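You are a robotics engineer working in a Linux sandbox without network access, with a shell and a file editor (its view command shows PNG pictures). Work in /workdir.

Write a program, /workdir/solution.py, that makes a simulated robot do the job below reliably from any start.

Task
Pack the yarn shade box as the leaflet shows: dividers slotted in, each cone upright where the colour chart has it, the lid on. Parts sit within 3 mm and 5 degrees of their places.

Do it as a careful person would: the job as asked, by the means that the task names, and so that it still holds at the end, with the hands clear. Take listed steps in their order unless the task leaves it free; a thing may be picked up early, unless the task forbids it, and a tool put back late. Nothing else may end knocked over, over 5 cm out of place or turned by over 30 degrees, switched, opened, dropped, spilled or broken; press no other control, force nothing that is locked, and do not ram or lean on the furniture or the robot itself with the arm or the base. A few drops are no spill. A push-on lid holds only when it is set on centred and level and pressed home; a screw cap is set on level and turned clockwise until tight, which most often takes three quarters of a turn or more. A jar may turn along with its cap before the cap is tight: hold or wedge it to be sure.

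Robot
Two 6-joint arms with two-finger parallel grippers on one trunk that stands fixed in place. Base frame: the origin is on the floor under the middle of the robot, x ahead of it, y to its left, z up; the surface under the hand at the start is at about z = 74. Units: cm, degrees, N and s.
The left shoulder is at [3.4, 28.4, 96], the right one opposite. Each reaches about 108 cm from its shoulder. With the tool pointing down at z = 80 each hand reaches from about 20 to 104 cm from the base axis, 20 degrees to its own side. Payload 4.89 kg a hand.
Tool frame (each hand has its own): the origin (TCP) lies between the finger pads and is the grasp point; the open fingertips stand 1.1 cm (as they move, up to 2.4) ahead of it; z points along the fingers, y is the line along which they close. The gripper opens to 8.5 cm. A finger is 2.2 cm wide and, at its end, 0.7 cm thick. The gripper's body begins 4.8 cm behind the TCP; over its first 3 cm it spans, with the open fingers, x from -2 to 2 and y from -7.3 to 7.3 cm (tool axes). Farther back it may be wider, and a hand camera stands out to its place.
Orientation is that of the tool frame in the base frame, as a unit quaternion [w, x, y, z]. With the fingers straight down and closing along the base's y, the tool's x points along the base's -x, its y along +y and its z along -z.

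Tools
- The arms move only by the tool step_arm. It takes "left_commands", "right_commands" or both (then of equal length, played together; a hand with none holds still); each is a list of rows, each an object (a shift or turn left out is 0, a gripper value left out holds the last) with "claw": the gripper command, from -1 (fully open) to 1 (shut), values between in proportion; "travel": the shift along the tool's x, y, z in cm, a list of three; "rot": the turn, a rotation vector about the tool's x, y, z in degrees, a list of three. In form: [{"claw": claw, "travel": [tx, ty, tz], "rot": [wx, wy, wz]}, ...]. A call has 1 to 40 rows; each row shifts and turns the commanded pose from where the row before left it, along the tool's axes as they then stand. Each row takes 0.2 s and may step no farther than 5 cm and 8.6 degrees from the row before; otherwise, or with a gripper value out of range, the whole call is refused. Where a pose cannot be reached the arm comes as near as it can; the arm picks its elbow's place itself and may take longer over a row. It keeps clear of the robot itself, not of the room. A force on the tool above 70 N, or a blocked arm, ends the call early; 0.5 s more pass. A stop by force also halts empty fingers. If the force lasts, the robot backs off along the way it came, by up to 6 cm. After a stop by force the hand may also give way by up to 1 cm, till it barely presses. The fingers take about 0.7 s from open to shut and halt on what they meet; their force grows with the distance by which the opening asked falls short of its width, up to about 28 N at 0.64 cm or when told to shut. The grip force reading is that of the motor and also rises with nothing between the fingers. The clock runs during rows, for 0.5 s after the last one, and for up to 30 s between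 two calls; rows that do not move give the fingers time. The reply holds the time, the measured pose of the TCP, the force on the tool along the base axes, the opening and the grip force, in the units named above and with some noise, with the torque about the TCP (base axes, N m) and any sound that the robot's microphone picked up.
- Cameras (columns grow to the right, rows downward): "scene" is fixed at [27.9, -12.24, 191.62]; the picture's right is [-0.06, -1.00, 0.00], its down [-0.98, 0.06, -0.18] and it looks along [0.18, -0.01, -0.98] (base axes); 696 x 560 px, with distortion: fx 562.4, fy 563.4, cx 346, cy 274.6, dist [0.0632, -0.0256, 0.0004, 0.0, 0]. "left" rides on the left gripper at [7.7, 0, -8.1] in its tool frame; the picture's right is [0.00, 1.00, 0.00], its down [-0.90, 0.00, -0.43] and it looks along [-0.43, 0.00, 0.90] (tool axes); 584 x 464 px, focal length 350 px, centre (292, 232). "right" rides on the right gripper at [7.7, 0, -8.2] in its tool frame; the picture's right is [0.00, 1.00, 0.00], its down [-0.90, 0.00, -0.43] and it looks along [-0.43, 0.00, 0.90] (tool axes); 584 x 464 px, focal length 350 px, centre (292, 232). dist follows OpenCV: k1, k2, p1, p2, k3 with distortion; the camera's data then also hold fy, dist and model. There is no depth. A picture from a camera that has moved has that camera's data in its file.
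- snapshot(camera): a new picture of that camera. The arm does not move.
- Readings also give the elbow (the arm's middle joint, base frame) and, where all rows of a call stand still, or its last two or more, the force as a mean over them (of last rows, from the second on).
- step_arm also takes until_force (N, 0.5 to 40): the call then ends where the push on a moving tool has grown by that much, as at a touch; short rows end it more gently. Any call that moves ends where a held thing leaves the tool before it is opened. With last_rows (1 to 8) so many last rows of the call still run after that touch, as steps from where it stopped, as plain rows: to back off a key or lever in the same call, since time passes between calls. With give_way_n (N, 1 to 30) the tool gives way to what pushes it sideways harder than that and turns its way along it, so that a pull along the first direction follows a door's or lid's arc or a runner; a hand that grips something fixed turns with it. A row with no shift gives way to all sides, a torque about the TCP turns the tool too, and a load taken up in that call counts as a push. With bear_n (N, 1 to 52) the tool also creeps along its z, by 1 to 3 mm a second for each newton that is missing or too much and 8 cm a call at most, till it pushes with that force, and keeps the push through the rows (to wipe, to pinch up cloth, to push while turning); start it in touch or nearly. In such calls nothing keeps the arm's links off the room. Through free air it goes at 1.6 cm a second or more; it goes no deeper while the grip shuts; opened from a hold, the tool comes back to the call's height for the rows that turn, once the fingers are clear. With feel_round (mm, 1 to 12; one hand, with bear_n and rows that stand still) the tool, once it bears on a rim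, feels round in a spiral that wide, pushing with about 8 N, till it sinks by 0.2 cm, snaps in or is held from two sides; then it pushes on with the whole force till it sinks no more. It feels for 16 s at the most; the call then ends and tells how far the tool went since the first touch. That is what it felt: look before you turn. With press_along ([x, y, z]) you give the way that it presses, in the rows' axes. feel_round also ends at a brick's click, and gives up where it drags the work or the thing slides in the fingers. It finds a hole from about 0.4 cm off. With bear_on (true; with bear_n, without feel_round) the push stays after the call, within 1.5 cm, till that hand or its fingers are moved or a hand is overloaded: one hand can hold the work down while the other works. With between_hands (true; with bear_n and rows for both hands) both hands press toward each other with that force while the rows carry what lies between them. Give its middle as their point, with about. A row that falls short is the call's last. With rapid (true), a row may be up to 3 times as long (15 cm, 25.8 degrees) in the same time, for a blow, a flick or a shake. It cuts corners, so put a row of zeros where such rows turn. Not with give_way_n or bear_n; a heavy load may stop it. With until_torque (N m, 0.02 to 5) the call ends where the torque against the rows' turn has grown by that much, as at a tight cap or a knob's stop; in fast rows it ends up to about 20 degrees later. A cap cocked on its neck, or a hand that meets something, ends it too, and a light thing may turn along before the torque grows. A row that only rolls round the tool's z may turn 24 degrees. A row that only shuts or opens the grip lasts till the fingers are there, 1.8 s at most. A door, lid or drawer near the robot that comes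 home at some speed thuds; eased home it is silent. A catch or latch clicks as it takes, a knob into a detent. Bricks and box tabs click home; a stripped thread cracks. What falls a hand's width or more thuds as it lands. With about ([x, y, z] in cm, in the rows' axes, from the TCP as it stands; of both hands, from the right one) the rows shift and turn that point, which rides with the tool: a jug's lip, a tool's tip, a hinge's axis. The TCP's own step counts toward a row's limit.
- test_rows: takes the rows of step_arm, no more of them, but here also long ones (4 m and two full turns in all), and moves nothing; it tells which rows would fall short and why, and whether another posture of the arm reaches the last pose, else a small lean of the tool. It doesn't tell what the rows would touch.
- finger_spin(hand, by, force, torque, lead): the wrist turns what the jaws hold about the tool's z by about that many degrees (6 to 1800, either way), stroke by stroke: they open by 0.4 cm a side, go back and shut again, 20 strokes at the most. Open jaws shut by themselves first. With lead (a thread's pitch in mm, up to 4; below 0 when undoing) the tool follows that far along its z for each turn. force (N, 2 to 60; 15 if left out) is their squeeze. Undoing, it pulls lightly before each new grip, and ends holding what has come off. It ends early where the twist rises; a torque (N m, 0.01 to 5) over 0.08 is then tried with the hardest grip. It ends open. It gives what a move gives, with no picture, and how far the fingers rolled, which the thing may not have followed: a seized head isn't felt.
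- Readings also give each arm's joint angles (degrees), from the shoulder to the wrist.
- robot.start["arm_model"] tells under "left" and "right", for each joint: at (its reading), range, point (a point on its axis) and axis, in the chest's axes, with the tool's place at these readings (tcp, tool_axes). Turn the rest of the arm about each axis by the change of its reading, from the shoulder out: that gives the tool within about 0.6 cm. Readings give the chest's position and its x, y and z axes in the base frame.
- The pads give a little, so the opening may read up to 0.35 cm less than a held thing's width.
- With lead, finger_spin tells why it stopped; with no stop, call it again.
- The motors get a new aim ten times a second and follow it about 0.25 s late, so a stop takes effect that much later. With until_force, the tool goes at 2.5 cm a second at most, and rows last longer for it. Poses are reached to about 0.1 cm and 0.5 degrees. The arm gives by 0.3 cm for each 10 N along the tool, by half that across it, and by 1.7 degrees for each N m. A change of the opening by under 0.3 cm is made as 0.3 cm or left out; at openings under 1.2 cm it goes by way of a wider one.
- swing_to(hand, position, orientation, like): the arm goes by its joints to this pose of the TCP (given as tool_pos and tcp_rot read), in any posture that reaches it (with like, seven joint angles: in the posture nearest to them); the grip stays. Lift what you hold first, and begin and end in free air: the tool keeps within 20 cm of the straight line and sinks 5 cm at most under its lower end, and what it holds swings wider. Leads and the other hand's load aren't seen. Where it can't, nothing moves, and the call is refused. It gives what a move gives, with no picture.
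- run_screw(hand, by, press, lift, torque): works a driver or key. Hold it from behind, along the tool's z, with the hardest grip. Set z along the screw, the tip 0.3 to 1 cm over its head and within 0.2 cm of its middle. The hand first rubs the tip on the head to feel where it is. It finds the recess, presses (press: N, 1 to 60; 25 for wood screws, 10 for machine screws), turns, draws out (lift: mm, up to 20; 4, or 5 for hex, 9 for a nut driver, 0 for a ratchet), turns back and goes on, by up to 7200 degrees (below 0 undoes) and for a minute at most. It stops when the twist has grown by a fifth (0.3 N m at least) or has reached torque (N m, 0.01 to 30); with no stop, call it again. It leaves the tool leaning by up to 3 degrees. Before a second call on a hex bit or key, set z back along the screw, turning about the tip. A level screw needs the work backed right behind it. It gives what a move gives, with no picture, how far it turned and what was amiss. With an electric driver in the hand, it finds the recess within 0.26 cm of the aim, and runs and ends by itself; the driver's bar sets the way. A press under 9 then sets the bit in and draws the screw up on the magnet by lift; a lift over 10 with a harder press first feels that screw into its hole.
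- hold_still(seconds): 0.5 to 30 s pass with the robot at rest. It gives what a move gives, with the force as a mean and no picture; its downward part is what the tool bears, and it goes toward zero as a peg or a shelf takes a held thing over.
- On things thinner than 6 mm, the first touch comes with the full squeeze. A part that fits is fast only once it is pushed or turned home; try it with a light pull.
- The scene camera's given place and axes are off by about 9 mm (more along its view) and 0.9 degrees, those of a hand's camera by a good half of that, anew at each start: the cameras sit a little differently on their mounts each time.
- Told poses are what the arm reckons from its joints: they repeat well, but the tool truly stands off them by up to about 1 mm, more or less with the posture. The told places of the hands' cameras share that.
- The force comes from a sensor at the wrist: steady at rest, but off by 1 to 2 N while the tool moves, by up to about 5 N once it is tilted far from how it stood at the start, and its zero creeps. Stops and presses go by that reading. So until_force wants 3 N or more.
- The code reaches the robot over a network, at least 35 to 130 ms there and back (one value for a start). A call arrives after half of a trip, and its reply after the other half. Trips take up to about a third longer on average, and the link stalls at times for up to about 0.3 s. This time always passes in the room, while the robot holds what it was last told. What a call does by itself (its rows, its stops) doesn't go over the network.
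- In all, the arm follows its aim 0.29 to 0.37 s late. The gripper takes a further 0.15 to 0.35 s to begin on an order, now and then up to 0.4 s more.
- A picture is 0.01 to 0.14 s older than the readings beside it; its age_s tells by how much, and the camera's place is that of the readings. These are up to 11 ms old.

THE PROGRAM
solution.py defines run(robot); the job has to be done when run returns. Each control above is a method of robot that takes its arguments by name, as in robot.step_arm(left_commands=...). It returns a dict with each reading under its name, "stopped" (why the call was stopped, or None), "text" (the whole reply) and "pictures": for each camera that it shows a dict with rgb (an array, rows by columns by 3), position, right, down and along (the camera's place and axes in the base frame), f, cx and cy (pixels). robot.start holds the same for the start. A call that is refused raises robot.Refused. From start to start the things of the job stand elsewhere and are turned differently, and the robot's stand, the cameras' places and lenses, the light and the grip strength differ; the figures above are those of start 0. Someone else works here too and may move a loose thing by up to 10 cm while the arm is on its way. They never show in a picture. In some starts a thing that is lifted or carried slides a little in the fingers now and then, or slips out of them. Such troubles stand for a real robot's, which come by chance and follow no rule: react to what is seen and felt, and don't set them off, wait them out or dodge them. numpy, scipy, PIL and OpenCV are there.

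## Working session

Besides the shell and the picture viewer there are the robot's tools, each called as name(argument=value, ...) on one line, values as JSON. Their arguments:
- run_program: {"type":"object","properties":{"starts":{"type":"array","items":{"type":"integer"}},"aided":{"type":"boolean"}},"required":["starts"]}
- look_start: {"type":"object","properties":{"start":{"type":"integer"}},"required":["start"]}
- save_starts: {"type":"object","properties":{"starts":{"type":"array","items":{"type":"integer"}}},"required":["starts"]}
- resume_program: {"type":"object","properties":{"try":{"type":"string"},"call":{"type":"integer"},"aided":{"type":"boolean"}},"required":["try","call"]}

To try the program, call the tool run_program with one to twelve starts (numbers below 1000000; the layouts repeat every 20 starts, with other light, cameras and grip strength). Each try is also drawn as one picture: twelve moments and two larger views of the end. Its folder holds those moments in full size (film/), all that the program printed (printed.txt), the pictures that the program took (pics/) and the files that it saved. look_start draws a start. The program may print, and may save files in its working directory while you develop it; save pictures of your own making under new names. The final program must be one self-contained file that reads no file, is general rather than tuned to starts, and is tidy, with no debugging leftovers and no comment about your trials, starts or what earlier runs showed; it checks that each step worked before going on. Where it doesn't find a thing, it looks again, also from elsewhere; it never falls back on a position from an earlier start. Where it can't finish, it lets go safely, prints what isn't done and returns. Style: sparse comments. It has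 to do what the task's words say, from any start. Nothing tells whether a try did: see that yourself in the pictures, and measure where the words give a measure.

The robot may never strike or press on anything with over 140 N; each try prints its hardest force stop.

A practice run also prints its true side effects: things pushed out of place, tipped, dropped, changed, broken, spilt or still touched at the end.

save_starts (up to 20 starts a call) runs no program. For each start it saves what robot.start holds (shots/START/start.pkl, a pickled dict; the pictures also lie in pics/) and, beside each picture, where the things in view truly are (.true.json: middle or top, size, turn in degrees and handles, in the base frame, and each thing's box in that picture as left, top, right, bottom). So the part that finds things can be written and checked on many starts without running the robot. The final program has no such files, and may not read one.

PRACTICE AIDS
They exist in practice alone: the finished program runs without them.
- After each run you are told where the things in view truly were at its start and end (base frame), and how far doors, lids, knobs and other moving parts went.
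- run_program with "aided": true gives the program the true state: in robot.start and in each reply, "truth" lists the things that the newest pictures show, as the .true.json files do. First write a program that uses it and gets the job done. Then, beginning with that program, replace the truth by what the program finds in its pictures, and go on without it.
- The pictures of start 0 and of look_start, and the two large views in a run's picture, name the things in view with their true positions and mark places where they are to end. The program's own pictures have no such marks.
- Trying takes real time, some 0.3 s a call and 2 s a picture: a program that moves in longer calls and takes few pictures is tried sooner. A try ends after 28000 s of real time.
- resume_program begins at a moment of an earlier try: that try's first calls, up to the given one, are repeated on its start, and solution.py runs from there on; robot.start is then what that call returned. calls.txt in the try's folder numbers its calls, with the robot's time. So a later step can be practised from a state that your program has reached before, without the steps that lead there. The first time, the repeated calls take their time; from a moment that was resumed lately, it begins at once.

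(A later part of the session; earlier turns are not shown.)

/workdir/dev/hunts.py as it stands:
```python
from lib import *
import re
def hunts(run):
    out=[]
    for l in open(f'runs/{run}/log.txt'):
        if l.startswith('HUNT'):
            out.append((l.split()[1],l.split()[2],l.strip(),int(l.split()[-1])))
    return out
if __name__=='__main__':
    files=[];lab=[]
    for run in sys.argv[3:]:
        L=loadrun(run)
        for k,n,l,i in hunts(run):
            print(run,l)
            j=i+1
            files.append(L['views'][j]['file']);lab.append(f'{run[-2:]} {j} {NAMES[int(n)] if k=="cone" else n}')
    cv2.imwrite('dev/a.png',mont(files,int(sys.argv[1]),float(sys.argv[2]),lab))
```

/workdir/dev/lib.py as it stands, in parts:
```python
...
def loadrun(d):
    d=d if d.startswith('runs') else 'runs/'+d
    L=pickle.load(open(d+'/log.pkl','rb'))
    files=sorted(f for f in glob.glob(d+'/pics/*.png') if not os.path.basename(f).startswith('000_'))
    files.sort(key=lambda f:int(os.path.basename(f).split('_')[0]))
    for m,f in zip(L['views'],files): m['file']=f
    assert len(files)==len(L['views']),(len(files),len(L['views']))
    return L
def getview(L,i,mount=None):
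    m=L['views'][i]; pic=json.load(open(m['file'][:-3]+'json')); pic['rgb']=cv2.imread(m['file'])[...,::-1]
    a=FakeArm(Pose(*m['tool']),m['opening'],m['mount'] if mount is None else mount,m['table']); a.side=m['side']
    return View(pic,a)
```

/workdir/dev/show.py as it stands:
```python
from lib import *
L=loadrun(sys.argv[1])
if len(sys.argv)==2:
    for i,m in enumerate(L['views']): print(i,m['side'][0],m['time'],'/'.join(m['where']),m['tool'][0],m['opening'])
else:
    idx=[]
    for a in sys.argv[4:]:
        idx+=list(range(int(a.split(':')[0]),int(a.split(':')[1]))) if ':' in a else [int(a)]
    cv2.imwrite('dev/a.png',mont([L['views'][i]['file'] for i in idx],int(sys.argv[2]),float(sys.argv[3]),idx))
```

View /workdir/dev/a.png

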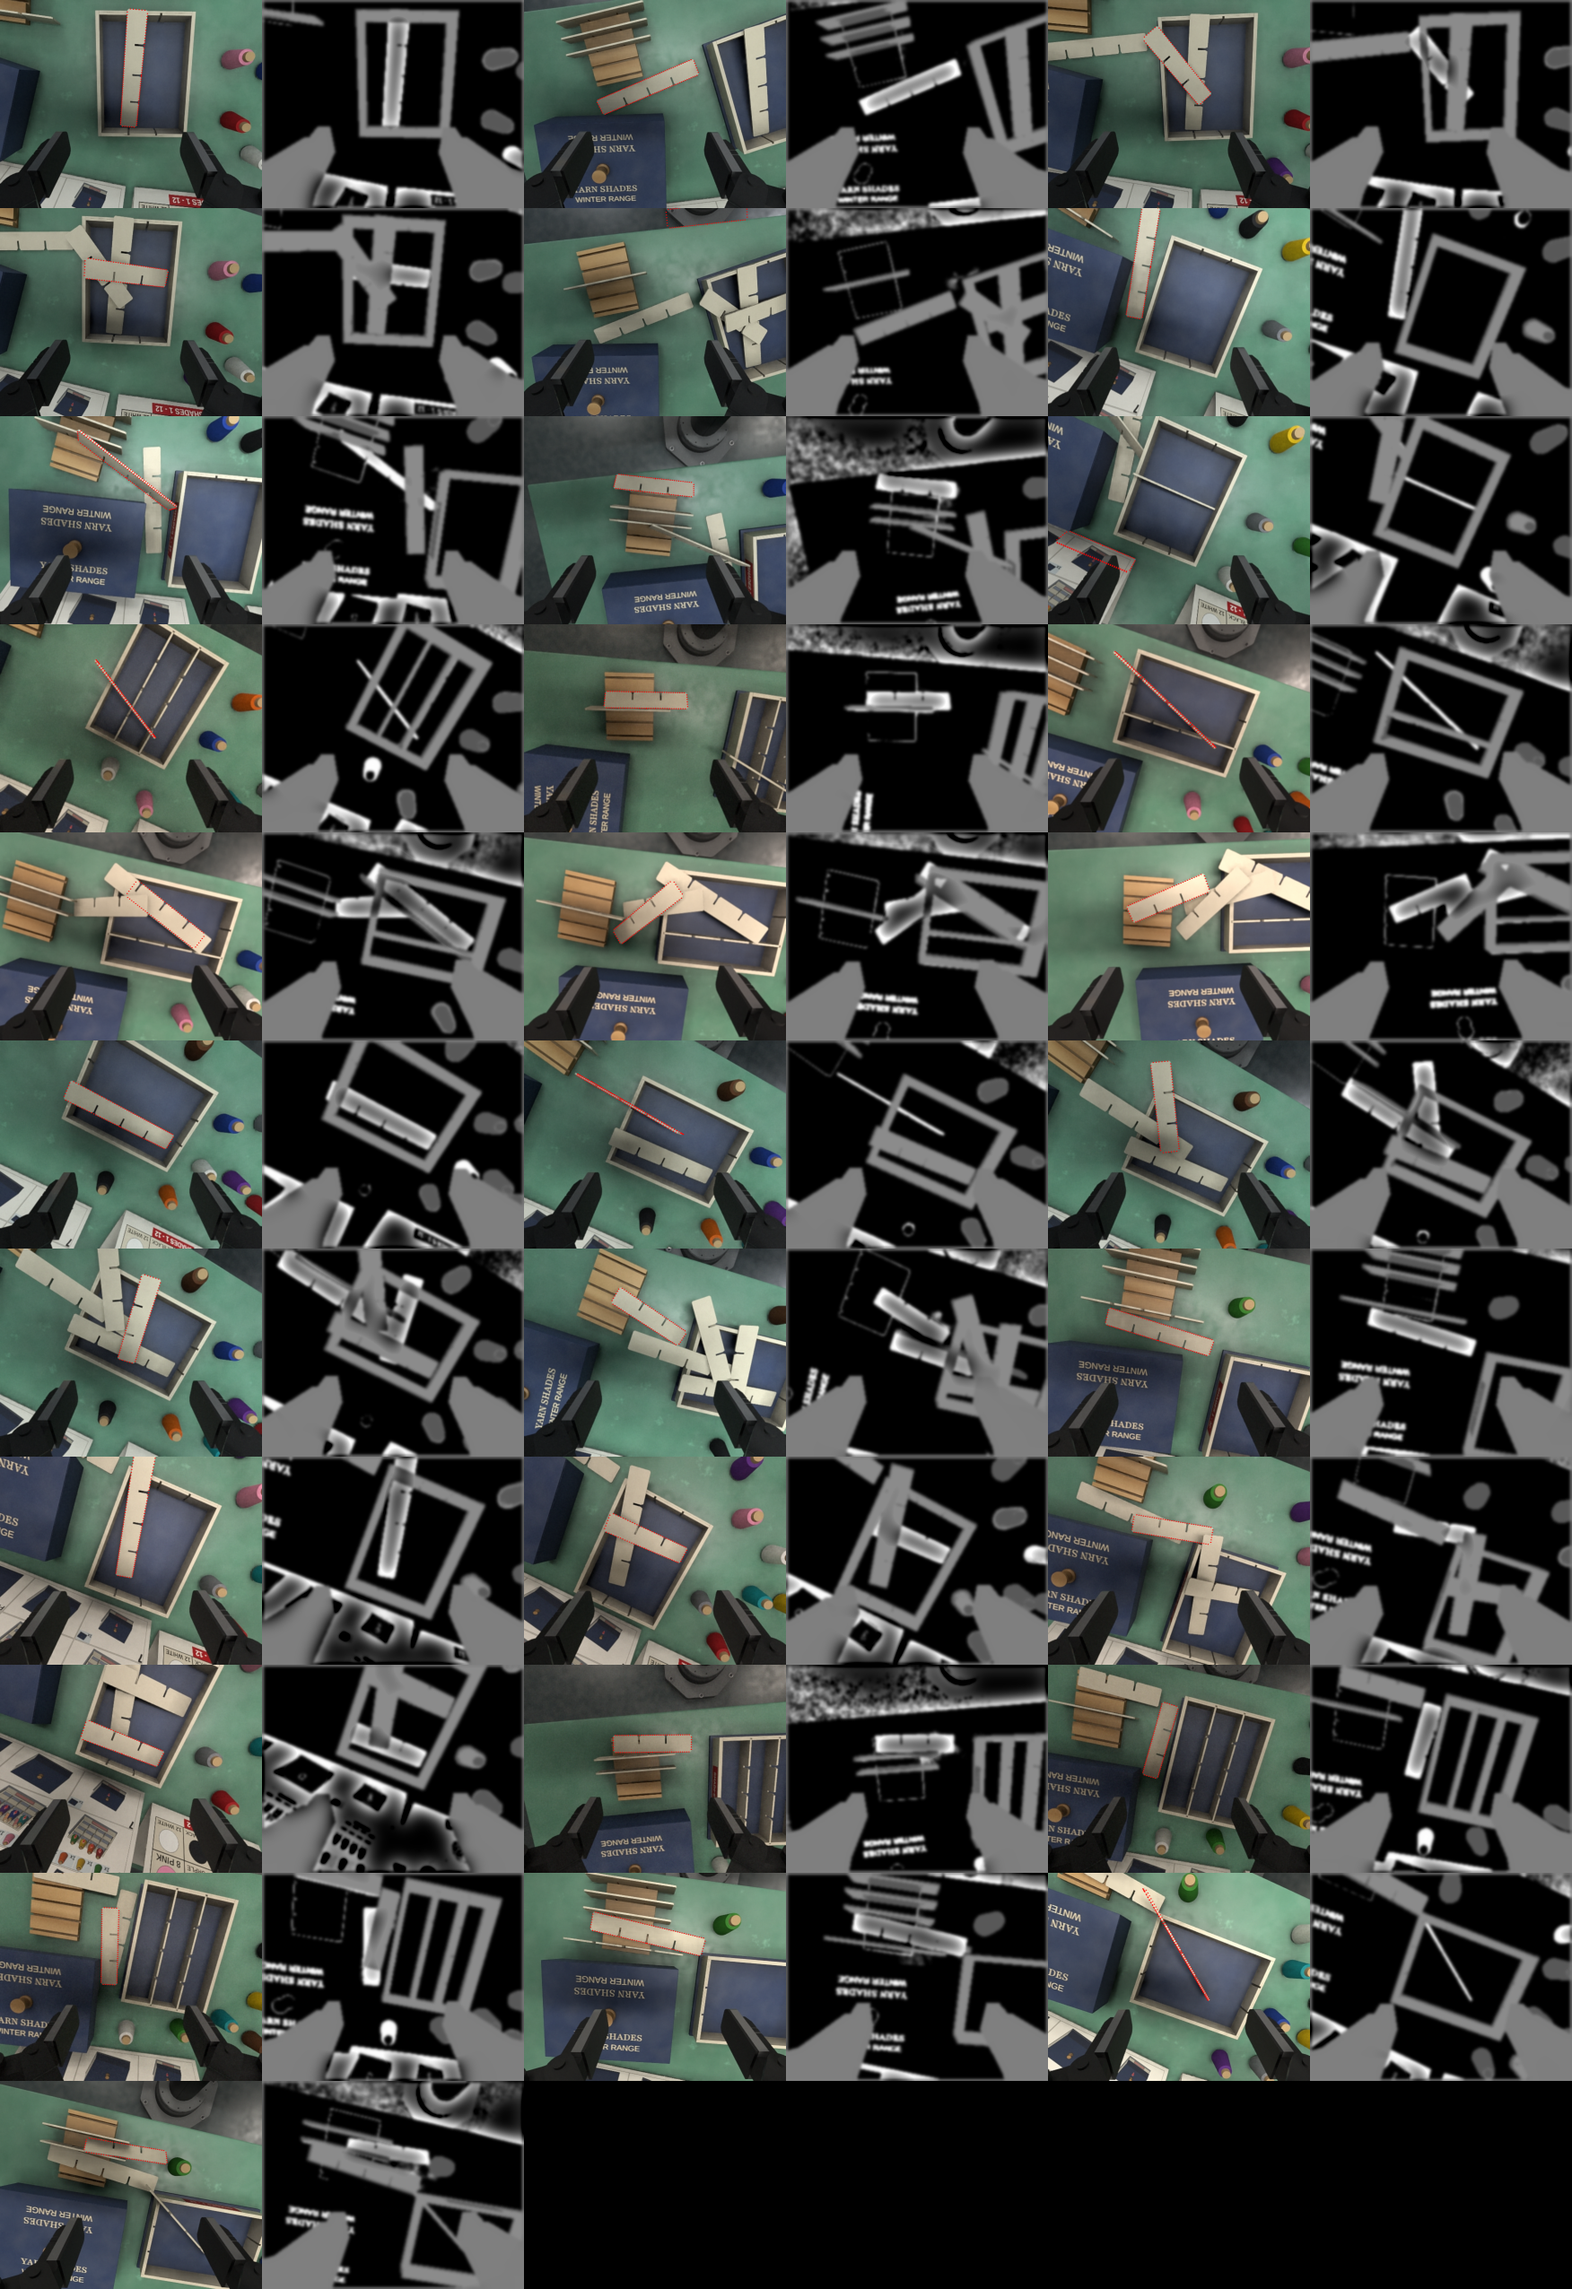

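```bash
cd /workdir; grep -h "^lid" runs/00[67]_start*/log.txt | cut -c1-150; cat > dev/t8.py <<'E'
from t6 import *
L=loadrun('009_start15'); v=getview(L,36)
print([t for t in L['views'][36]['truth'] if 'rack' in t['name']])
for r in ('008_start9','007_start4'):
    L=loadrun(r)
    for m in L['views']:
        for t in m['truth']:
            if t['name'] in ('strip rack','box lid','leaflet','colour chart'): print(r,t)
        else: continue
E
python3 dev/t8.py | sort | uniq | awk 'NR<12' | cut -c1-200; python3 - <<'E'
import pickle
s=pickle.load(open('/workdir/shots/0/start.pkl','rb')); print(s['arm_model']['left']['range'], s['arm_model']['left']['at'])
E
python3 dev/show.py 007_start5 | awk '$3>320 && $3<335'
```

```text
lid [ 65.507 -37.753  73.964] 90.85179503140417
lid in hand [0. 0. 0.] [ 0. -0. -0.] 0.0
lid down TOUCH [-0.03   0.041  0.89 ] [-0.8   0.8  -0.2  -0.05  0.04 -0.01]
lid [ 80.34  -24.402  73.921] 110.77737915625968
lid in hand [0.002 0.06  0.007] [ 0.088  0.031 -0.011] 1.0
lid down TOUCH [-0.023 -0.016  0.   ] [ 0.5   0.1   2.2   0.03 -0.07  0.04]
lid [ 70.505 -38.822  73.926] 82.55773147747433 [-0.077 -0.004  0.   ] 0.11839637358663424 0.9893048128342246
lid in hand [-0.057 -0.     0.007] [ 0.108  0.04  -0.224] 0.9047619047619048
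lid down TOUCH [ 0.01  -0.031  0.02 ] [ 0.7  -0.2   2.9   0.09  0.28  0.05]
lid [ 70.325 -37.305  74.025] 84.58562935960668 [ 0.052 -0.018  0.   ] 0.23825330694806723 0.9728260869565217
lid in hand [0.086 0.003 0.023] [ 0.265  0.001 -0.025] 0.9
lid down TOUCH [ 0.031 -0.053  3.34 ] [ 0.3  -1.8  -3.9   0.34  0.01  0.01]
lid [ 78.06  -31.047  73.986] 89.87268769604643 [0.019 0.03  0.   ] -0.025936345260618054 0.9890710382513661
lid in hand [0.045 0.038 0.048] [ 0.313  0.061 -0.058] 0.8421052631578947
lid down TOUCH [ 0.001  0.01  -0.01 ] [ 0.5  -0.3   2.6   0.16  0.16 -0.04]
lid [ 79.709 -38.28   74.024] 101.02726078577066 [-0.011 -0.034  0.   ] 0.012123159897015512 0.9944444444444445
lid in hand [ 0.162 -0.005  0.036] [ 0.164  0.125 -0.   ] 0.9444444444444444
lid down TOUCH [ 0.069 -0.048 -0.04 ] [ 0.7  -0.2   1.3   0.12 -0.03  0.03]
lid [ 63.454 -33.157  74.018] 91.57756451040711 [ 0.006 -0.009  0.   ] -0.0451163921155171 0.9893617021276596
lid in hand [-0.002  0.042  0.014] [ 0.196 -0.067  0.07 ] 0.948051948051948
lid down TOUCH [-0.054  0.045 -0.02 ] [-0.4   0.    2.4   0.04  0.09  0.07]
lid [ 68.979 -25.14   73.983] 85.53363460125777 [ 0.059 -0.035  0.   ] 0.0289607561445564 1.0
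lid in hand [ 0.017 -0.147  0.331] [-2.946  0.318 -0.007] 1.0
lid down TOUCH [ 0.014 -0.034 -0.02 ] [-0.6  -0.2   2.7   0.   -0.06  0.  ]
[]
[[-170.0, 170.0], [-95.0, 112.0], [0.0, 0.0], [2.0, 164.0], [-66.0, 273.0], [-170.0, 170.0], [-175.0, 175.0]] [10.7, 2.36, 0.0, 100.58, 102.88, 89.93, 10.71]
49 l 326.6 pack_cone/attempt/run [74.94  3.53 89.16] 4.2
50 l 329.7 pack_cone/attempt/run [59.52 33.94 88.61] 5.21
51 l 333.4 pack_cone/attempt/run [59.57 33.96 80.1 ] 5.21
```

```bash
cd /workdir; ls; ls src old dev; wc -l src/*.py old/*.py; cat build.sh; cat src/a_base.py; cat src/b_arm.py
```

```text
build.sh
dev
old
pics
runs
shots
solution.py
src
src_draft
start0
dev:
a.png
b.png
cal0.npy
collect_tail.py
dims.py
geo.py
hunts.py
lib.py
m0.png
m1.png
m2.png
mont.py
odd.py
show.py
t1.py
t2.py
t3.py
t4.py
t5.py
t6.py
t7.py
t8.py

old:
e_job_draft.py

src:
a_base.py
b_arm.py
c_view.py
d_find.py
e_things.py
f_search.py
z_debug.py
  117 src/a_base.py
  169 src/b_arm.py
  151 src/c_view.py
  224 src/d_find.py
  142 src/e_things.py
   97 src/f_search.py
   47 src/z_debug.py
  295 old/e_job_draft.py
 1242 total
#!/bin/bash
cd /workdir
if [ "$1" = final ]; then cat src/[a-y]_*.py > solution.py; else cat src/[a-z]_*.py > solution.py; fi
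python3 -c "import ast;ast.parse(open('solution.py').read())"
"""Pack the yarn shade box: long dividers, short dividers, the cones row by row, the lid."""
from itertools import product

import cv2
import numpy as np
from scipy.ndimage import gaussian_filter1d, minimum_filter1d
from scipy.optimize import least_squares
from scipy.spatial import Delaunay, cKDTree
from scipy.spatial.transform import Rotation

# Sizes in cm. Heights are above the table. The box's label is on its -y wall.
TABLE = 74.0
FLOOR, RIM = 0.8, 4.4
OUTER, INNER, BASE, LID = (11.95, 9.1), (11.25, 8.4), (12.55, 9.7), (12.4, 9.55)
PITCH = 5.7
LONG, SHORT, CARD_HEIGHT, CARD = 23.2, 16.6, 3.6, 0.3
RACK_TOP = 4.2
CONE_HEIGHT, SHOULDER, HEM = 6.0, 5.22, 0.55
CORE_R, SHOULDER_R, HEM_R, FOOT_R = 0.9, 1.41, 2.03, 1.7
LID_HEIGHT, KNOB_TOP, KNOB_R = 6.55, 8.95, 1.3
OPEN = 8.5

# The chart's shades in order, as the logarithm of the yarn's RGB over that of the cone's core.
NAMES = "red orange yellow green teal blue purple pink brown grey black white".split()
SHADES = np.array([[-0.19, -1.09, -0.80], [0.06, -0.44, -0.94], [0.05, 0.03, -0.93], [-0.96, -0.22, -0.69],
                   [-1.30, -0.20, 0.10], [-1.19, -0.76, 0.14], [-0.62, -0.92, 0.04], [0.08, -0.18, 0.25],
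                   [-0.67, -0.85, -0.84], [-0.40, -0.25, 0.04], [-1.24, -1.10, -0.83], [0.10, 0.23, 0.47]])
# The yarns' flanks, the card and the cores, as RGB over that of the box's rim.
PAINTS = np.array([[0.56, 0.12, 0.13], [0.76, 0.37, 0.10], [0.76, 0.66, 0.09], [0.20, 0.50, 0.19],
                   [0.10, 0.54, 0.62], [0.14, 0.26, 0.64], [0.34, 0.18, 0.55], [0.80, 0.52, 0.69],
                   [0.35, 0.23, 0.16], [0.45, 0.49, 0.56], [0.13, 0.14, 0.155], [0.86, 0.91, 0.97],
                   [1.00, 1.00, 1.00], [0.89, 0.79, 0.64]])
CREAM, TAN, NAVY, BENCH = range(12, 16)

X, Y, Z = np.eye(3)
FLIP = np.diag([-1.0, 1.0, -1.0])
CAMERA_PLACE = np.array([7.7, 0.0, -8.2])
CAMERA_AXES = np.array([[0, -0.9028, -0.43], [1, 0, 0], [0, -0.43, 0.9028]])


class Failure(Exception):
    """A step that cannot be finished."""


def wrap(angle, period=360.0):
    return (angle + period / 2) % period - period / 2


def unit(v):
    return v / np.maximum(np.linalg.norm(v, axis=-1, keepdims=True), 1e-9)


def turn(vector):
    return Rotation.from_rotvec(np.radians(vector)).as_matrix()


def turn_of(matrix):
    return np.degrees(Rotation.from_matrix(matrix).as_rotvec())


def bearing(v):
    return float(np.degrees(np.arctan2(v[1], v[0])))


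class Pose:
    def __init__(self, p=(0, 0, 0), R=None):
        self.p = np.array(p, float)
        self.R = np.eye(3) if R is None else np.array(R, float)

    def __matmul__(self, other):
        return Pose(self(other.p), self.R @ other.R)

    def __call__(self, points):
        return np.asarray(points) @ self.R.T + self.p

    def inverse(self):
        return Pose(-self.R.T @ self.p, self.R.T)

    def shifted(self, by):
        return Pose(self.p + by, self.R)

    def raised(self, by):
        return self.shifted(by * Z)

    def at_height(self, z):
        return self.raised(z - self.p[2])

    def nudged(self, step):
        """Shifted by step[:3] and turned by step[3:] in its own axes."""
        return self @ Pose(step[:3], turn(step[3:]))

    @property
    def yaw(self):
        return bearing(self.R[:, 0])


def flat(p, yaw):
    return Pose(p, turn(yaw * Z))


def tool_axes(yaw, tilt=0.0, roll=0.0):
    """Fingers down, then leaning. The camera's side goes down when tilt is negative."""
    return turn(yaw * Z) @ turn([roll, tilt, 0]) @ FLIP


def tool_angles(R):
    *_, z, w = Rotation.from_matrix(R @ FLIP).as_quat()
    yaw = 2 * bearing([w, z])
    roll, tilt, _ = turn_of(turn(-yaw * Z) @ R @ FLIP)
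    return np.array([wrap(yaw), tilt, roll])


def fingertip(opening):
    """How far the fingertips stand ahead of the TCP."""
    return 1.1 + 5.7 * (np.sqrt(1 - (opening / 11.4 - 0.103) ** 2) - 0.767)


class Arm:
    """One arm with its gripper and its camera."""

    def __init__(self, robot, side):
        self.robot, self.side = robot, side
        self.sign = 1 if side == "left" else -1
        self.reading = robot.start
        model = robot.start["arm_model"][side]
        used = [i for i, axis in enumerate(model["axis"]) if np.any(axis)]
        chest = np.array(robot.start["chest position"])
        self.points = np.array(model["point"])[used] + chest
        self.axes = unit(np.array(model["axis"])[used])
        self.home = np.array(model["at"])[used]
        self.ranges = np.array(model["range"])[used]
        self.home_pose = Pose(model["tcp"] + chest, np.array(model["tool_axes"]).T)
        self.aim = self.pose
        self.mount = np.zeros(6)
        self.table = TABLE

    @property
    def pose(self):
        w, *xyz = self.reading[self.side + "_tcp_rot"]
        return Pose(self.reading[self.side + "_tool_pos"], Rotation.from_quat([*xyz, w]).as_matrix())

    @property
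    def opening(self):
        return self.reading[self.side + "_grip_width"]

    @property
    def wrench(self):
        force = self.reading.get(self.side + "_mean force", self.reading[self.side + "_force"])
        return np.r_[force, self.reading[self.side + "_moment"]]

    def heading(self, p):
        """The direction of the arm's plane when its tool is at p."""
        d = p[:2] - self.points[0, :2]
        return bearing(d) + self.sign * np.degrees(np.arcsin(min(13.0 / np.linalg.norm(d), 1)))

    def angles(self, pose):
        yaw, tilt, roll = tool_angles(pose.R)
        heading = self.heading(pose.p)
        return np.array([heading + wrap(yaw - heading), tilt, roll])

    def forward(self, joints):
        frame, points, axes = Pose(), [], []
        for point, axis, angle in zip(self.points, self.axes, joints - self.home):
            points.append(frame(point))
            axes.append(frame.R @ axis)
            R = turn(axis * angle)
            frame = frame @ Pose(point - R @ point, R)
        return frame @ self.home_pose, np.array(points), np.array(axes)

    def solve(self, pose):
        """Joint angles for a pose, or None."""
        joints = self.home.copy()
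        pan = self.heading(pose.p) - self.heading(self.home_pose.p)
        joints[0] += pan * self.axes[0, 2]
        joints[5] += (self.angles(pose)[0] - self.angles(self.home_pose)[0] - pan) * self.axes[5, 2]
        for _ in range(30):
            now, points, axes = self.forward(joints)
            error = np.r_[pose.p - now.p, 20 * np.radians(turn_of(pose.R @ now.R.T))]
            if np.linalg.norm(error) < 0.05:
                return joints
            J = np.c_[np.cross(axes, now.p - points), 20 * axes].T
            step = np.degrees(np.linalg.solve(J.T @ J + np.eye(6), J.T @ error))
            joints += step * min(1, 25 / np.abs(step).max())
        return None

    def reaches(self, *poses):
        for pose in poses:
            joints = self.solve(pose)
            if joints is None or not 22 < joints[2] < 156 or abs(joints[4] - 90) > 65:
                return False
            if np.any(joints < self.ranges[:, 0] + 6) or np.any(joints > self.ranges[:, 1] - 6):
                return False
        return True

    def send(self, rows, **options):
        self.reading = self.robot.step_arm(**{self.side + "_commands": rows}, **options)
        short = f"{self.side} hand out of reach" in self.reading["text"]
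        return self.reading["stopped"] or ("out of reach" if short else None)

    def path(self, start, end, speed):
        a, b = self.angles(start), self.angles(end)
        length = max(np.linalg.norm(end.p - start.p) / speed, np.linalg.norm(b - a) / 7.5, 1e-3)
        steps = np.ones(int(np.ceil(length)))
        if speed > 1 and len(steps) > 1:
            steps = np.r_[0.3, 0.7, steps[1:], 0.6, 0.2]
        return [Pose(start.p + t * (end.p - start.p), tool_axes(*(a + t * (b - a))))
                for t in np.cumsum(steps) / steps.sum()]

    def follow(self, poses, opening=None, rest=0, **options):
        """Runs through the poses and returns why it stopped early, or None."""
        poses = poses + poses[-1:] * rest
        for first in range(0, len(poses), 40):
            rows = []
            for pose in poses[first:first + 40]:
                step = self.aim.inverse() @ pose
                rows.append({"travel": step.p.tolist(), "rot": turn_of(step.R).tolist()})
                self.aim = pose
            if opening is not None:
                rows[0]["claw"] = 1 - 2 * opening / OPEN
            stopped = self.send(rows, **options)
            miss = self.aim.inverse() @ self.pose
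            if stopped or np.linalg.norm(miss.p) > 0.5 or np.linalg.norm(turn_of(miss.R)) > 1.5:
                self.aim = self.pose
            if stopped:
                return stopped
        return None

    def move(self, *goals, speed=4.5, **options):
        poses = [self.aim]
        for goal in goals:
            poses += self.path(poses[-1], goal, speed)
        return self.follow(poses[1:], **options)

    def feel(self, goal, force=5.0, speed=0.5, **options):
        """A slow move that ends at a touch."""
        return self.move(goal, speed=speed, until_force=force, **options)

    def settle(self, goal, within=0.03, degrees=0.13, tries=4):
        """Reaches a pose exactly. Tiny steps are ignored by the arm, so each trim comes from above."""
        for _ in range(tries):
            stopped = self.follow(self.path(self.aim, goal.raised(0.3), 1.0) + [goal], rest=1)
            if stopped:
                return stopped
            now = self.aim = self.pose
            if np.linalg.norm((now.p - goal.p)[:2]) < within \
                    and np.linalg.norm(turn_of(now.R.T @ goal.R)) < degrees:
                break
        return None

    def grip(self, opening):
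        self.send([{"claw": 1 - 2 * opening / OPEN}, {}])
        return self.opening

    def look(self):
        return View(self.robot.snapshot(camera=self.side)["pictures"][self.side], self)

    def vantage(self, target, distance, yaw, tilt):
        """A reachable pose that puts the target just above the middle of the picture."""
        for lean in np.arange(tilt, -35, -6.0):
            R = tool_axes(yaw, lean)
            pose = Pose(target - R @ (CAMERA_PLACE + distance * np.array([-0.28, 0, 0.96])), R)
            if self.reaches(pose):
                return pose
        return None

    def travel(self, goal, height=0.0, **options):
        """Goes up, across and down, with the TCP at least that high on the way across."""
        goals = [self.aim.at_height(height)] if self.aim.p[2] < height - 0.5 else []
        if goal.p[2] < height - 0.5:
            goals.append(goal.at_height(height))
        return self.move(*goals, goal, **options)

    def inspect(self, target, distance, yaw=None, tilt=16.0):
        """A picture of the target, or None if the arm cannot get there."""
        pose = self.vantage(target, distance, self.heading(target) if yaw is None else yaw, tilt)
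        if pose is None:
            return None
        self.travel(pose, min(pose.p[2], self.table + 20), rest=1)
        return self.look()

    def park(self):
        p = self.points[0] * [1, 1, 0] + [36, 12 * self.sign, self.table + 31]
        if np.linalg.norm(self.aim.p - p) > 1:
            self.travel(Pose(p, tool_axes(self.heading(p))), self.table + 20)
```

```bash
cd /workdir; cat src/c_view.py; cat src/d_find.py
```

```text
class View:
    """A picture of a hand camera, with the geometry to measure in it."""

    def __init__(self, picture, arm):
        self.arm, self.opening = arm, arm.opening
        axes = np.array([picture[k] for k in ("right", "down", "along")]).T
        self.tool = Pose(arm.pose.p, axes @ CAMERA_AXES.T)
        self.told = Pose(self.tool(CAMERA_PLACE), axes)
        self.rgb = cv2.GaussianBlur(np.asarray(picture["rgb"], np.float32), (0, 0), 0.7)
        self.grey = self.rgb @ np.float32([0.55, 0.3, 0.15])
        self.f, self.centre = picture["f"], np.array([picture["cx"], picture["cy"]]) - 0.5
        self.camera = self.told.nudged(arm.mount)
        self.clear = np.zeros(self.grey.shape, np.uint8)
        self.clear[4:-4, 4:-4] = 1
        self.hide_fingers()

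    def hide_fingers(self):
        tip, gap = fingertip(self.opening), self.opening / 2
        grow = 0.1 if self.arm.mount.any() else 0.5
        for side in (-1, 1):
            for sections in (((1.1, gap, gap + 0.7, tip), (1.1, gap, gap + 0.8, tip - 3.8)),
                             ((0.8, gap + 0.5, gap + 1.3, tip - 0.8), (1.5, gap, gap + 2.0, tip - 4.2)),
                             ((1.5, gap + 0.2, gap + 1.8, tip - 4.0), (1.9, gap + 0.2, gap + 5.5, tip - 6.3))):
                corners = [(s * (x + grow), side * y, z + grow) for x, near, far, z in sections
                           for s in (-1, 1) for y in (near - grow, far + grow)]
                self.hide(self.tool(corners))

    def hide(self, corners):
        pixels = np.clip(self.project(corners), -3000, 3000).astype(np.int32)
        cv2.fillConvexPoly(self.clear, cv2.convexHull(pixels), 0)

    def project(self, points):
        q = (np.asarray(points) - self.camera.p) @ self.camera.R
        return q[..., :2] / np.maximum(q[..., 2:], 0.01) * self.f + self.centre

    def ray(self, pixels):
        q = (np.asarray(pixels) - self.centre) / self.f
        return np.concatenate([q, np.ones_like(q[..., :1])], -1) @ self.camera.R.T

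    def on_plane(self, pixels, z):
        ray = self.ray(pixels)
        return self.camera.p + ray * ((z - self.camera.p[2]) / np.minimum(ray[..., 2:], -1e-3))

    def sample(self, image, pixels):
        shape = pixels.shape[:-1]
        grid = np.clip(pixels, -9, 9999).astype(np.float32).reshape(-1, shape[-1], 2)
        return cv2.remap(image, grid, None, cv2.INTER_LINEAR).reshape(shape + image.shape[2:])

    def colours(self, points):
        """The colours at the points, and which of them can be seen."""
        pixels = self.project(points)
        return self.sample(self.rgb, pixels), self.sample(self.clear, pixels) > 0

    def edges(self, points, along, toward, reach, coloured=False):
        """Seeks each model edge within reach pixels; the bright side lies in the toward direction."""
        pixels = self.project(points)
        tangent = unit(self.project(points + 0.05 * along) - pixels)
        normal = tangent[:, ::-1] * [1, -1]
        normal *= np.sign(((self.project(points + 0.05 * toward) - pixels) * normal).sum(1))[:, None]
        offsets = np.arange(-reach - 1.5, reach + 1.6, 0.5)
        line = pixels[:, None] + offsets[:, None] * normal[:, None]
        image = self.rgb if coloured else self.grey
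        profile = sum(self.sample(image, line + k * tangent[:, None]) for k in (-1.5, 0, 1.5)) / 3
        slope = profile[:, 4:] - profile[:, :-4]
        if coloured:
            slope = np.linalg.norm(slope, axis=2)
        offsets, rows = offsets[2:-2], np.arange(len(points))
        peaks = (slope[:, 1:-1] >= slope[:, :-2]) & (slope[:, 1:-1] >= slope[:, 2:])
        best = (slope[:, 1:-1] * peaks * (1 - 0.5 * np.abs(offsets[1:-1]) / reach)).argmax(1)
        a, b, c = (slope[rows, best + k] for k in range(3))
        shift = offsets[best + 1] + np.clip(0.25 * (a - c) / np.minimum(a - 2 * b + c, -1e-6), -0.3, 0.3)
        found = pixels + shift[:, None] * normal
        visible = (self.sample(self.clear, pixels) > 0) & (self.sample(self.clear, found) > 0)
        return found, normal, visible, visible & peaks[rows, best] & (b > 7)


def segments(*lines, spacing=0.45):
    """Edge points from (start, end, toward the bright side)."""
    parts = []
    for start, end, toward in lines:
        start, end = np.array(start, float), np.array(end, float)
        points = np.linspace(start, end, max(2, int(np.linalg.norm(end - start) / spacing) + 1))
        parts.append([points, np.tile(unit(end - start), (len(points), 1)), np.tile(toward, (len(points), 1))])
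    return np.concatenate(parts, axis=1)


def rectangle(half, z, inward=1, margin=0.5):
    a, b = half
    return segments(*[((margin - a, s * b, z), (a - margin, s * b, z), -s * inward * Y) for s in (-1, 1)],
                    *[((s * a, margin - b, z), (s * a, b - margin, z), -s * inward * X) for s in (-1, 1)])


def circle(radius, z, count=32):
    angle = np.arange(count) * 2 * np.pi / count
    out = np.c_[np.cos(angle), np.sin(angle), 0 * angle]
    return np.array([radius * out + z * Z, np.cross(Z, out), -out])


def placed(model, pose):
    return pose(model[0]), model[1] @ pose.R.T, model[2] @ pose.R.T


def fit(views, model, pose, slack, reaches=(6, 3, 2), coloured=False):
    """Fits a model's edges to the views; slack is how far each of the pose's six values may go.

    The model may be a function of view and pose. Returns the pose and the share of visible edge that agrees.
    """
    slack = np.array(slack, float)
    free, x = slack > 0, np.zeros(6)

    def errors(values):
        x[free] = values
        now = pose.nudged(x)
        return np.concatenate([((view.project(now(edges[0])) - found) * normal).sum(1)[good]
                               for view, edges, (found, normal, _, good) in zip(views, models, seen)])

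    for reach in reaches:
        models = [model(view, pose.nudged(x)) if callable(model) else model for view in views]
        seen = [view.edges(*placed(edges, pose.nudged(x)), reach, coloured) for view, edges in zip(views, models)]
        if sum(s[3].sum() for s in seen) < 8:
            return pose, 0.0
        solved = least_squares(lambda v: np.r_[errors(v), 0.5 * v / slack[free]], x[free],
                               loss="cauchy", f_scale=reach / 4, x_scale=1.0, max_nfev=15, ftol=1e-4)
        agreeing = (np.abs(errors(solved.x)) < 1.0).sum()
    return pose.nudged(x), agreeing / sum(s[2].sum() for s in seen)


def plan_view(view, centre, radius, z, cell, yaw=0.0):
    """Points of a square grid on a level plane: columns along the yaw's x, rows along its y."""
    ticks = np.arange(-radius, radius + cell / 2, cell)
    R = turn(yaw * Z)
    points = np.r_[centre[:2], z] + ticks[None, :, None] * R[:, 0] + ticks[:, None, None] * R[:, 1]
    return points, view.project(points)


def offset(image, rows, columns):
    return np.roll(image, (-int(round(rows)), -int(round(columns))), (0, 1))


def ridges(grey, clear, gap):
    """How clearly each cell lies on a bright strip that runs along the rows, and where that is known."""
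    light = cv2.blur(np.log(grey + 12), (3, 1))
    known = clear * offset(clear, gap, 0) * offset(clear, -gap, 0)
    rise = light - np.maximum(offset(light, gap, 0), offset(light, -gap, 0))
    return np.clip(rise / 0.15, 0, 1) * known, known


def run_mean(image, length):
    return cv2.blur(image, (int(length) | 1, 1), borderType=cv2.BORDER_CONSTANT)


RIM_EDGES = np.concatenate([rectangle(OUTER, RIM), rectangle(INNER, RIM, -1)], axis=1)
LID_EDGES = np.concatenate([rectangle(LID, LID_HEIGHT), circle(KNOB_R, KNOB_TOP)], axis=1)
LEVEL = (3, 3, 0, 0, 0, 10)


def card_edges(length):
    """The top face of a divider, whose frame lies in the middle of that face."""
    end = length / 2 - 0.5
    return segments(*[((-end, s * CARD / 2, 0), (end, s * CARD / 2, 0), -s * Y) for s in (-1, 1)])


def held_edge(view, card):
    """The top edge of a held divider that faces away from the camera, before the fingers."""
    side = -np.sign(card.inverse()(view.camera.p)[1])
    return segments(((-1.4, side * CARD / 2, 0), (-7.6, side * CARD / 2, 0), -side * Y), spacing=0.15)


def card_shift(view, card, length, search=1.5):
    """How far along itself a divider lies off the pose, by its ends and notches; None if they don't show."""
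    marks = [(0.12 - length / 2, 1), (length / 2 - 0.12, -1)]
    if length == LONG:
        marks += [(n * PITCH + s * 0.32, s) for n in (-1, 0, 1) for s in (-1, 1)]
    step = 0.04
    along = np.arange(-length / 2 - search - 1, length / 2 + search + 1, step)
    pixels = view.project(card(along[None, :, None] * X + np.array([-0.06, 0, 0.06])[:, None, None] * Y))
    light = np.log(view.sample(view.grey, pixels).mean(0) + 12)
    slope = np.gradient(gaussian_filter1d(light, 2.5)) / step
    slope *= minimum_filter1d(view.sample(view.clear, pixels).min(0), 13)
    shifts = np.arange(-search, search, step)
    curves = np.array([sign * np.interp(at + shifts, along, slope) for at, sign in marks])
    best = np.clip(curves, -1, 1.5).sum(0).argmax()
    near = np.abs(shifts - shifts[best]) < 0.25
    weights = [np.maximum(c[near] - c[near].max() / 2, 0) for c in curves if c[near].max() > 0.3]
    if len(weights) < (2 if length == LONG else 1):
        return None
    return float(np.mean([w @ shifts[near] / w.sum() for w in weights]))


def fit_card(view, card, length):
    """Refines the pose of a standing divider; None if it is not there."""
    card, share = fit([view], card_edges(length), card, (0, 3, 0, 0, 0, 5), (5, 3, 2))
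    shift = card_shift(view, card, length)
    return card @ Pose(shift * X) if share > 0.5 and shift is not None else None


def find_box(view, centre, radius):
    """The box's pose up to a half turn, or None."""
    cell, z, best = 0.3, view.arm.table + RIM, []
    a, b = (np.array(OUTER) + INNER) / 2 / cell
    for yaw in np.arange(0, 90, 2.0):
        points, pixels = plan_view(view, centre, radius + 16, z, cell, yaw)
        grey, clear = view.sample(view.grey, pixels), np.float32(view.sample(view.clear, pixels))
        maps = ridges(grey, clear, 2), ridges(grey.T.copy(), clear.T.copy(), 2)
        for quarter in (0, 1):
            scores, weights = [], []
            for way, (length, away) in enumerate(((a, b), (b, a))):
                for store, image in zip((scores, weights), maps[way ^ quarter]):
                    mean = run_mean(image, 2 * length)
                    store += [offset(mean, s * away, 0).T if way ^ quarter else offset(mean, s * away, 0)
                              for s in (-1, 1)]
            total = sum(scores) / (sum(weights) + 0.8)
            at = np.unravel_index(total.argmax(), total.shape)
            best.append((total[at], flat(points[at] - RIM * Z, yaw + 90 * quarter)))
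    slack = (3, 3, 0.2, 0.2, 0.2, 10) if view.arm.mount.any() else (3, 3, 1, 1, 1, 10)
    fits = [fit([view], RIM_EDGES, pose, slack) for _, pose in sorted(best, key=lambda c: -c[0])[:3]]
    pose, share = max(fits, key=lambda f: f[1])
    return level(pose, view.arm.table) if share > 0.6 and sum(walls_seen(view, pose)) >= 3 else None


def level(box, table):
    return flat(np.r_[box(RIM * Z)[:2], table], box.yaw)


def walls_seen(view, box):
    """How many of the box's short and of its long walls show their rim where the pose has it."""
    points, along, toward = placed(RIM_EDGES, box)
    found, normal, _, good = view.edges(points, along, toward, 2)
    good &= np.abs(((view.project(points) - found) * normal).sum(1)) < 1.3
    return [sum((good & (side * RIM_EDGES[0][:, k] > INNER[k] - 0.1)).sum() >= 16 for side in (-1, 1))
            for k in (0, 1)]


def calibrate(arm, views, box):
    """Finds the camera's true seat on the hand, and the table's height, from several views of the box."""
    x = np.r_[arm.mount, np.zeros(4)]

    def apply(values):
        for view in views:
            view.camera = view.told.nudged(values[:6])
        return box.nudged(np.r_[values[6:9], 0, 0, values[9]])

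    def errors(values):
        points = apply(values)(RIM_EDGES[0])
        return np.concatenate([((view.project(points) - found) * normal).sum(1)[good]
                               for view, (found, normal, _, good) in zip(views, seen)])

    for reach in (14, 7, 3, 2):
        model = placed(RIM_EDGES, apply(x))
        seen = [view.edges(*model, reach) for view in views]
        x = least_squares(lambda v: np.r_[errors(v), v[:6], 10 * v[8]], x, loss="soft_l1", f_scale=0.3).x
    agreeing = (np.abs(errors(x)) < 1).sum() / sum(s[2].sum() for s in seen)
    return x[:6], apply(x), agreeing


def label_evidence(view, box):
    """Positive if the label is seen on the -y wall or is missing from the +y wall, else negative."""
    evidence = 0.0
    eye = box.inverse()(view.camera.p)
    for side in (-1, 1):
        if (side * eye[1] - OUTER[1]) / eye[2] > 0.2:
            points = [(x, side * OUTER[1], z) for x in np.linspace(-5.5, 5.5, 23) for z in (1.6, 3.5)]
            rgb, seen = view.colours(box(points))
            if seen.sum() > 25:
                red = rgb[seen, 0] > 1.6 * rgb[seen, 1:].max(1)
                evidence -= side * (2 * red.mean() - 1)
    return evidence


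def find_cards(view, centre, radius):
    """The dividers that stand in the rack, as (length, pose)."""
    cell, found = 0.15, []
    for yaw in np.arange(0, 180, 1.5):
        points, pixels = plan_view(view, centre, radius + 12, view.arm.table + RACK_TOP, cell, yaw)
        ridge, known = ridges(view.sample(view.grey, pixels), np.float32(view.sample(view.clear, pixels)), 3)
        for length in (LONG, SHORT):
            score = length * run_mean(ridge - 0.5 * known, length / cell)
            for _ in range(6):
                row, column = np.unravel_index(score.argmax(), score.shape)
                if score[row, column] < 0.27 * length:
                    break
                found.append((score[row, column], length, flat(points[row, column], yaw)))
                score[max(row - 8, 0):row + 9, max(column - 80, 0):column + 81] = 0
    cards, tried = [], []
    for _, length, pose in sorted(found, key=lambda c: -c[0]):
        if not any(np.all(np.abs(other.inverse()(pose.p)[:2]) < (12, 1.5)) for other in tried):
            tried.append(pose)
            pose = fit_card(view, pose, length)
            if pose and view.colours(pose([length / 2 * X, -length / 2 * X]))[1].all():
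                cards.append((length, pose))
    return cards


def find_lid(view, centre, radius, z):
    """The pose of the level lid whose lower edge is at height z, or None."""
    for knob in find_discs(view, centre, radius, z + KNOB_TOP, KNOB_R):
        poses = [flat(knob - KNOB_TOP * Z, yaw) for yaw in range(0, 180, 2)]
        pose = max(poses, key=lambda pose: view.edges(*placed(LID_EDGES, pose), 2, True)[3].sum())
        pose, share = fit([view], LID_EDGES, pose, LEVEL, (3, 2), coloured=True)
        print("  lid?", knob, pose.p, round(pose.yaw, 1), round(share, 2))
        if share > 0.6:
            return pose
    return None


def find_discs(view, centre, radius, z, size):
    """Middles of tan discs of that radius at height z: the cones' cores or the lid's knob."""
    cell = size / 7
    points, pixels = plan_view(view, centre, radius + 2 * size, z, cell)
    colour = cv2.GaussianBlur(np.log(view.sample(view.rgb, pixels) + 10), (0, 0), 0.8)
    middle = cv2.blur(colour, (5, 5))
    score = np.zeros(colour.shape[:2], np.float32)
    for x, y, _ in circle(1, 0, 16)[0]:
        inside, outside = (np.linalg.norm(offset(colour, r * y, r * x) - middle, axis=2) for r in (4.8, 9.2))
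        score += (np.minimum(outside / 0.25, 1) - np.minimum(inside / 0.2, 1.5)) / 16
    warm, yellow = middle[..., 0] - middle[..., 1], middle[..., 1] - middle[..., 2]
    score *= (warm > 0.05) & (warm < 0.42) & (yellow > 0.1) & (yellow < 0.62) & (view.sample(view.clear, pixels) > 0)
    peaks = (score > 0.4) & (score == cv2.dilate(score, np.ones((15, 15), np.uint8)))
    discs = []
    for point in points[peaks]:
        pose, share = fit([view], circle(size, 0), Pose(point), (1, 1, 0, 0, 0, 0), (3, 2), coloured=True)
        if share > 0.6 and view.colours(pose(circle(size, 0)[0]))[1].mean() > 0.7:
            discs.append(pose.p)
    return discs


def shade_of(view, top):
    """The yarn's colour on the shoulder of an upright cone, relative to its core, which is lit alike."""
    ring = top + circle(1.17, SHOULDER - CONE_HEIGHT)[0]
    apart = np.linalg.norm(view.on_plane(view.project(ring), top[2]) - top, axis=1)
    toward = (ring - top)[:, :2] @ (view.camera.p - top)[:2]
    rgb, seen = view.colours(ring)
    use = seen & (apart > CORE_R + 0.25) & (toward >= np.median(toward))
    if use.sum() < 4:
        return None
    core = np.median(view.colours(top + circle(0.4, 0, 12)[0])[0], axis=0)
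    return np.log((np.median(rgb[use], axis=0) + 0.15 * core.mean()) / (core + 0.15 * core.mean()))




def cone_hull(top):
    return top + np.r_[circle(HEM_R + 0.15, HEM - CONE_HEIGHT, 12)[0], circle(SHOULDER_R, 0, 12)[0]]


def outline(eye, top, bottom):
    """The outline of a frustum about z, seen from the eye; its ends are given as (radius, z)."""
    upper, lower = circle(*top), circle(*bottom)
    normal = np.cross(upper[1], upper[0] - lower[0])
    front = ((eye - upper[0]) * normal).sum(1) > 0
    parts = [upper[:, front != (eye[2] > top[1])], lower[:, front != (eye[2] < bottom[1])]]
    flare = (bottom[0] - top[0]) / (top[1] - bottom[1])
    cosine = (top[0] + flare * (top[1] - eye[2])) / max(np.hypot(*eye[:2]), 1e-6)
    for side in (-1, 1) if abs(cosine) < 1 else ():
        out = turn((bearing(eye) + side * np.degrees(np.arccos(cosine))) * Z) @ X
        parts.append(segments((top[0] * out + top[1] * Z, bottom[0] * out + bottom[1] * Z, -out), spacing=0.3))
    return np.concatenate(parts, axis=1)


def cone_edges(view, cone, depth):
    """The outlines of a cone's core and yarn, down to that depth below its top, where its frame lies."""
    eye, step = cone.inverse()(view.camera.p), SHOULDER - CONE_HEIGHT
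    parts = [outline(eye, (CORE_R, 0), (CORE_R, step)), outline(eye, (SHOULDER_R, step), (HEM_R, HEM - CONE_HEIGHT))]
    near, far = (0, 1) if eye[2] > step else (1, 0)
    hull = cv2.convexHull(np.float32(view.project(cone(parts[near][0]))))
    parts[far] = parts[far][:, [cv2.pointPolygonTest(hull, tuple(pixel), True) < -2
                                for pixel in view.project(cone(parts[far][0]))]]
    edges = np.concatenate(parts, axis=1)
    return edges[:, edges[0][:, 2] >= -depth]


def fit_cone(view, cone, slack=(1, 1, 0, 0, 0, 0), reaches=(6, 3, 2), depth=CONE_HEIGHT):
    for stage in (reaches, reaches[-1:]):
        cone, share = fit([view], cone_edges(view, cone, depth), cone, slack, stage, coloured=True)
    return cone, share
```

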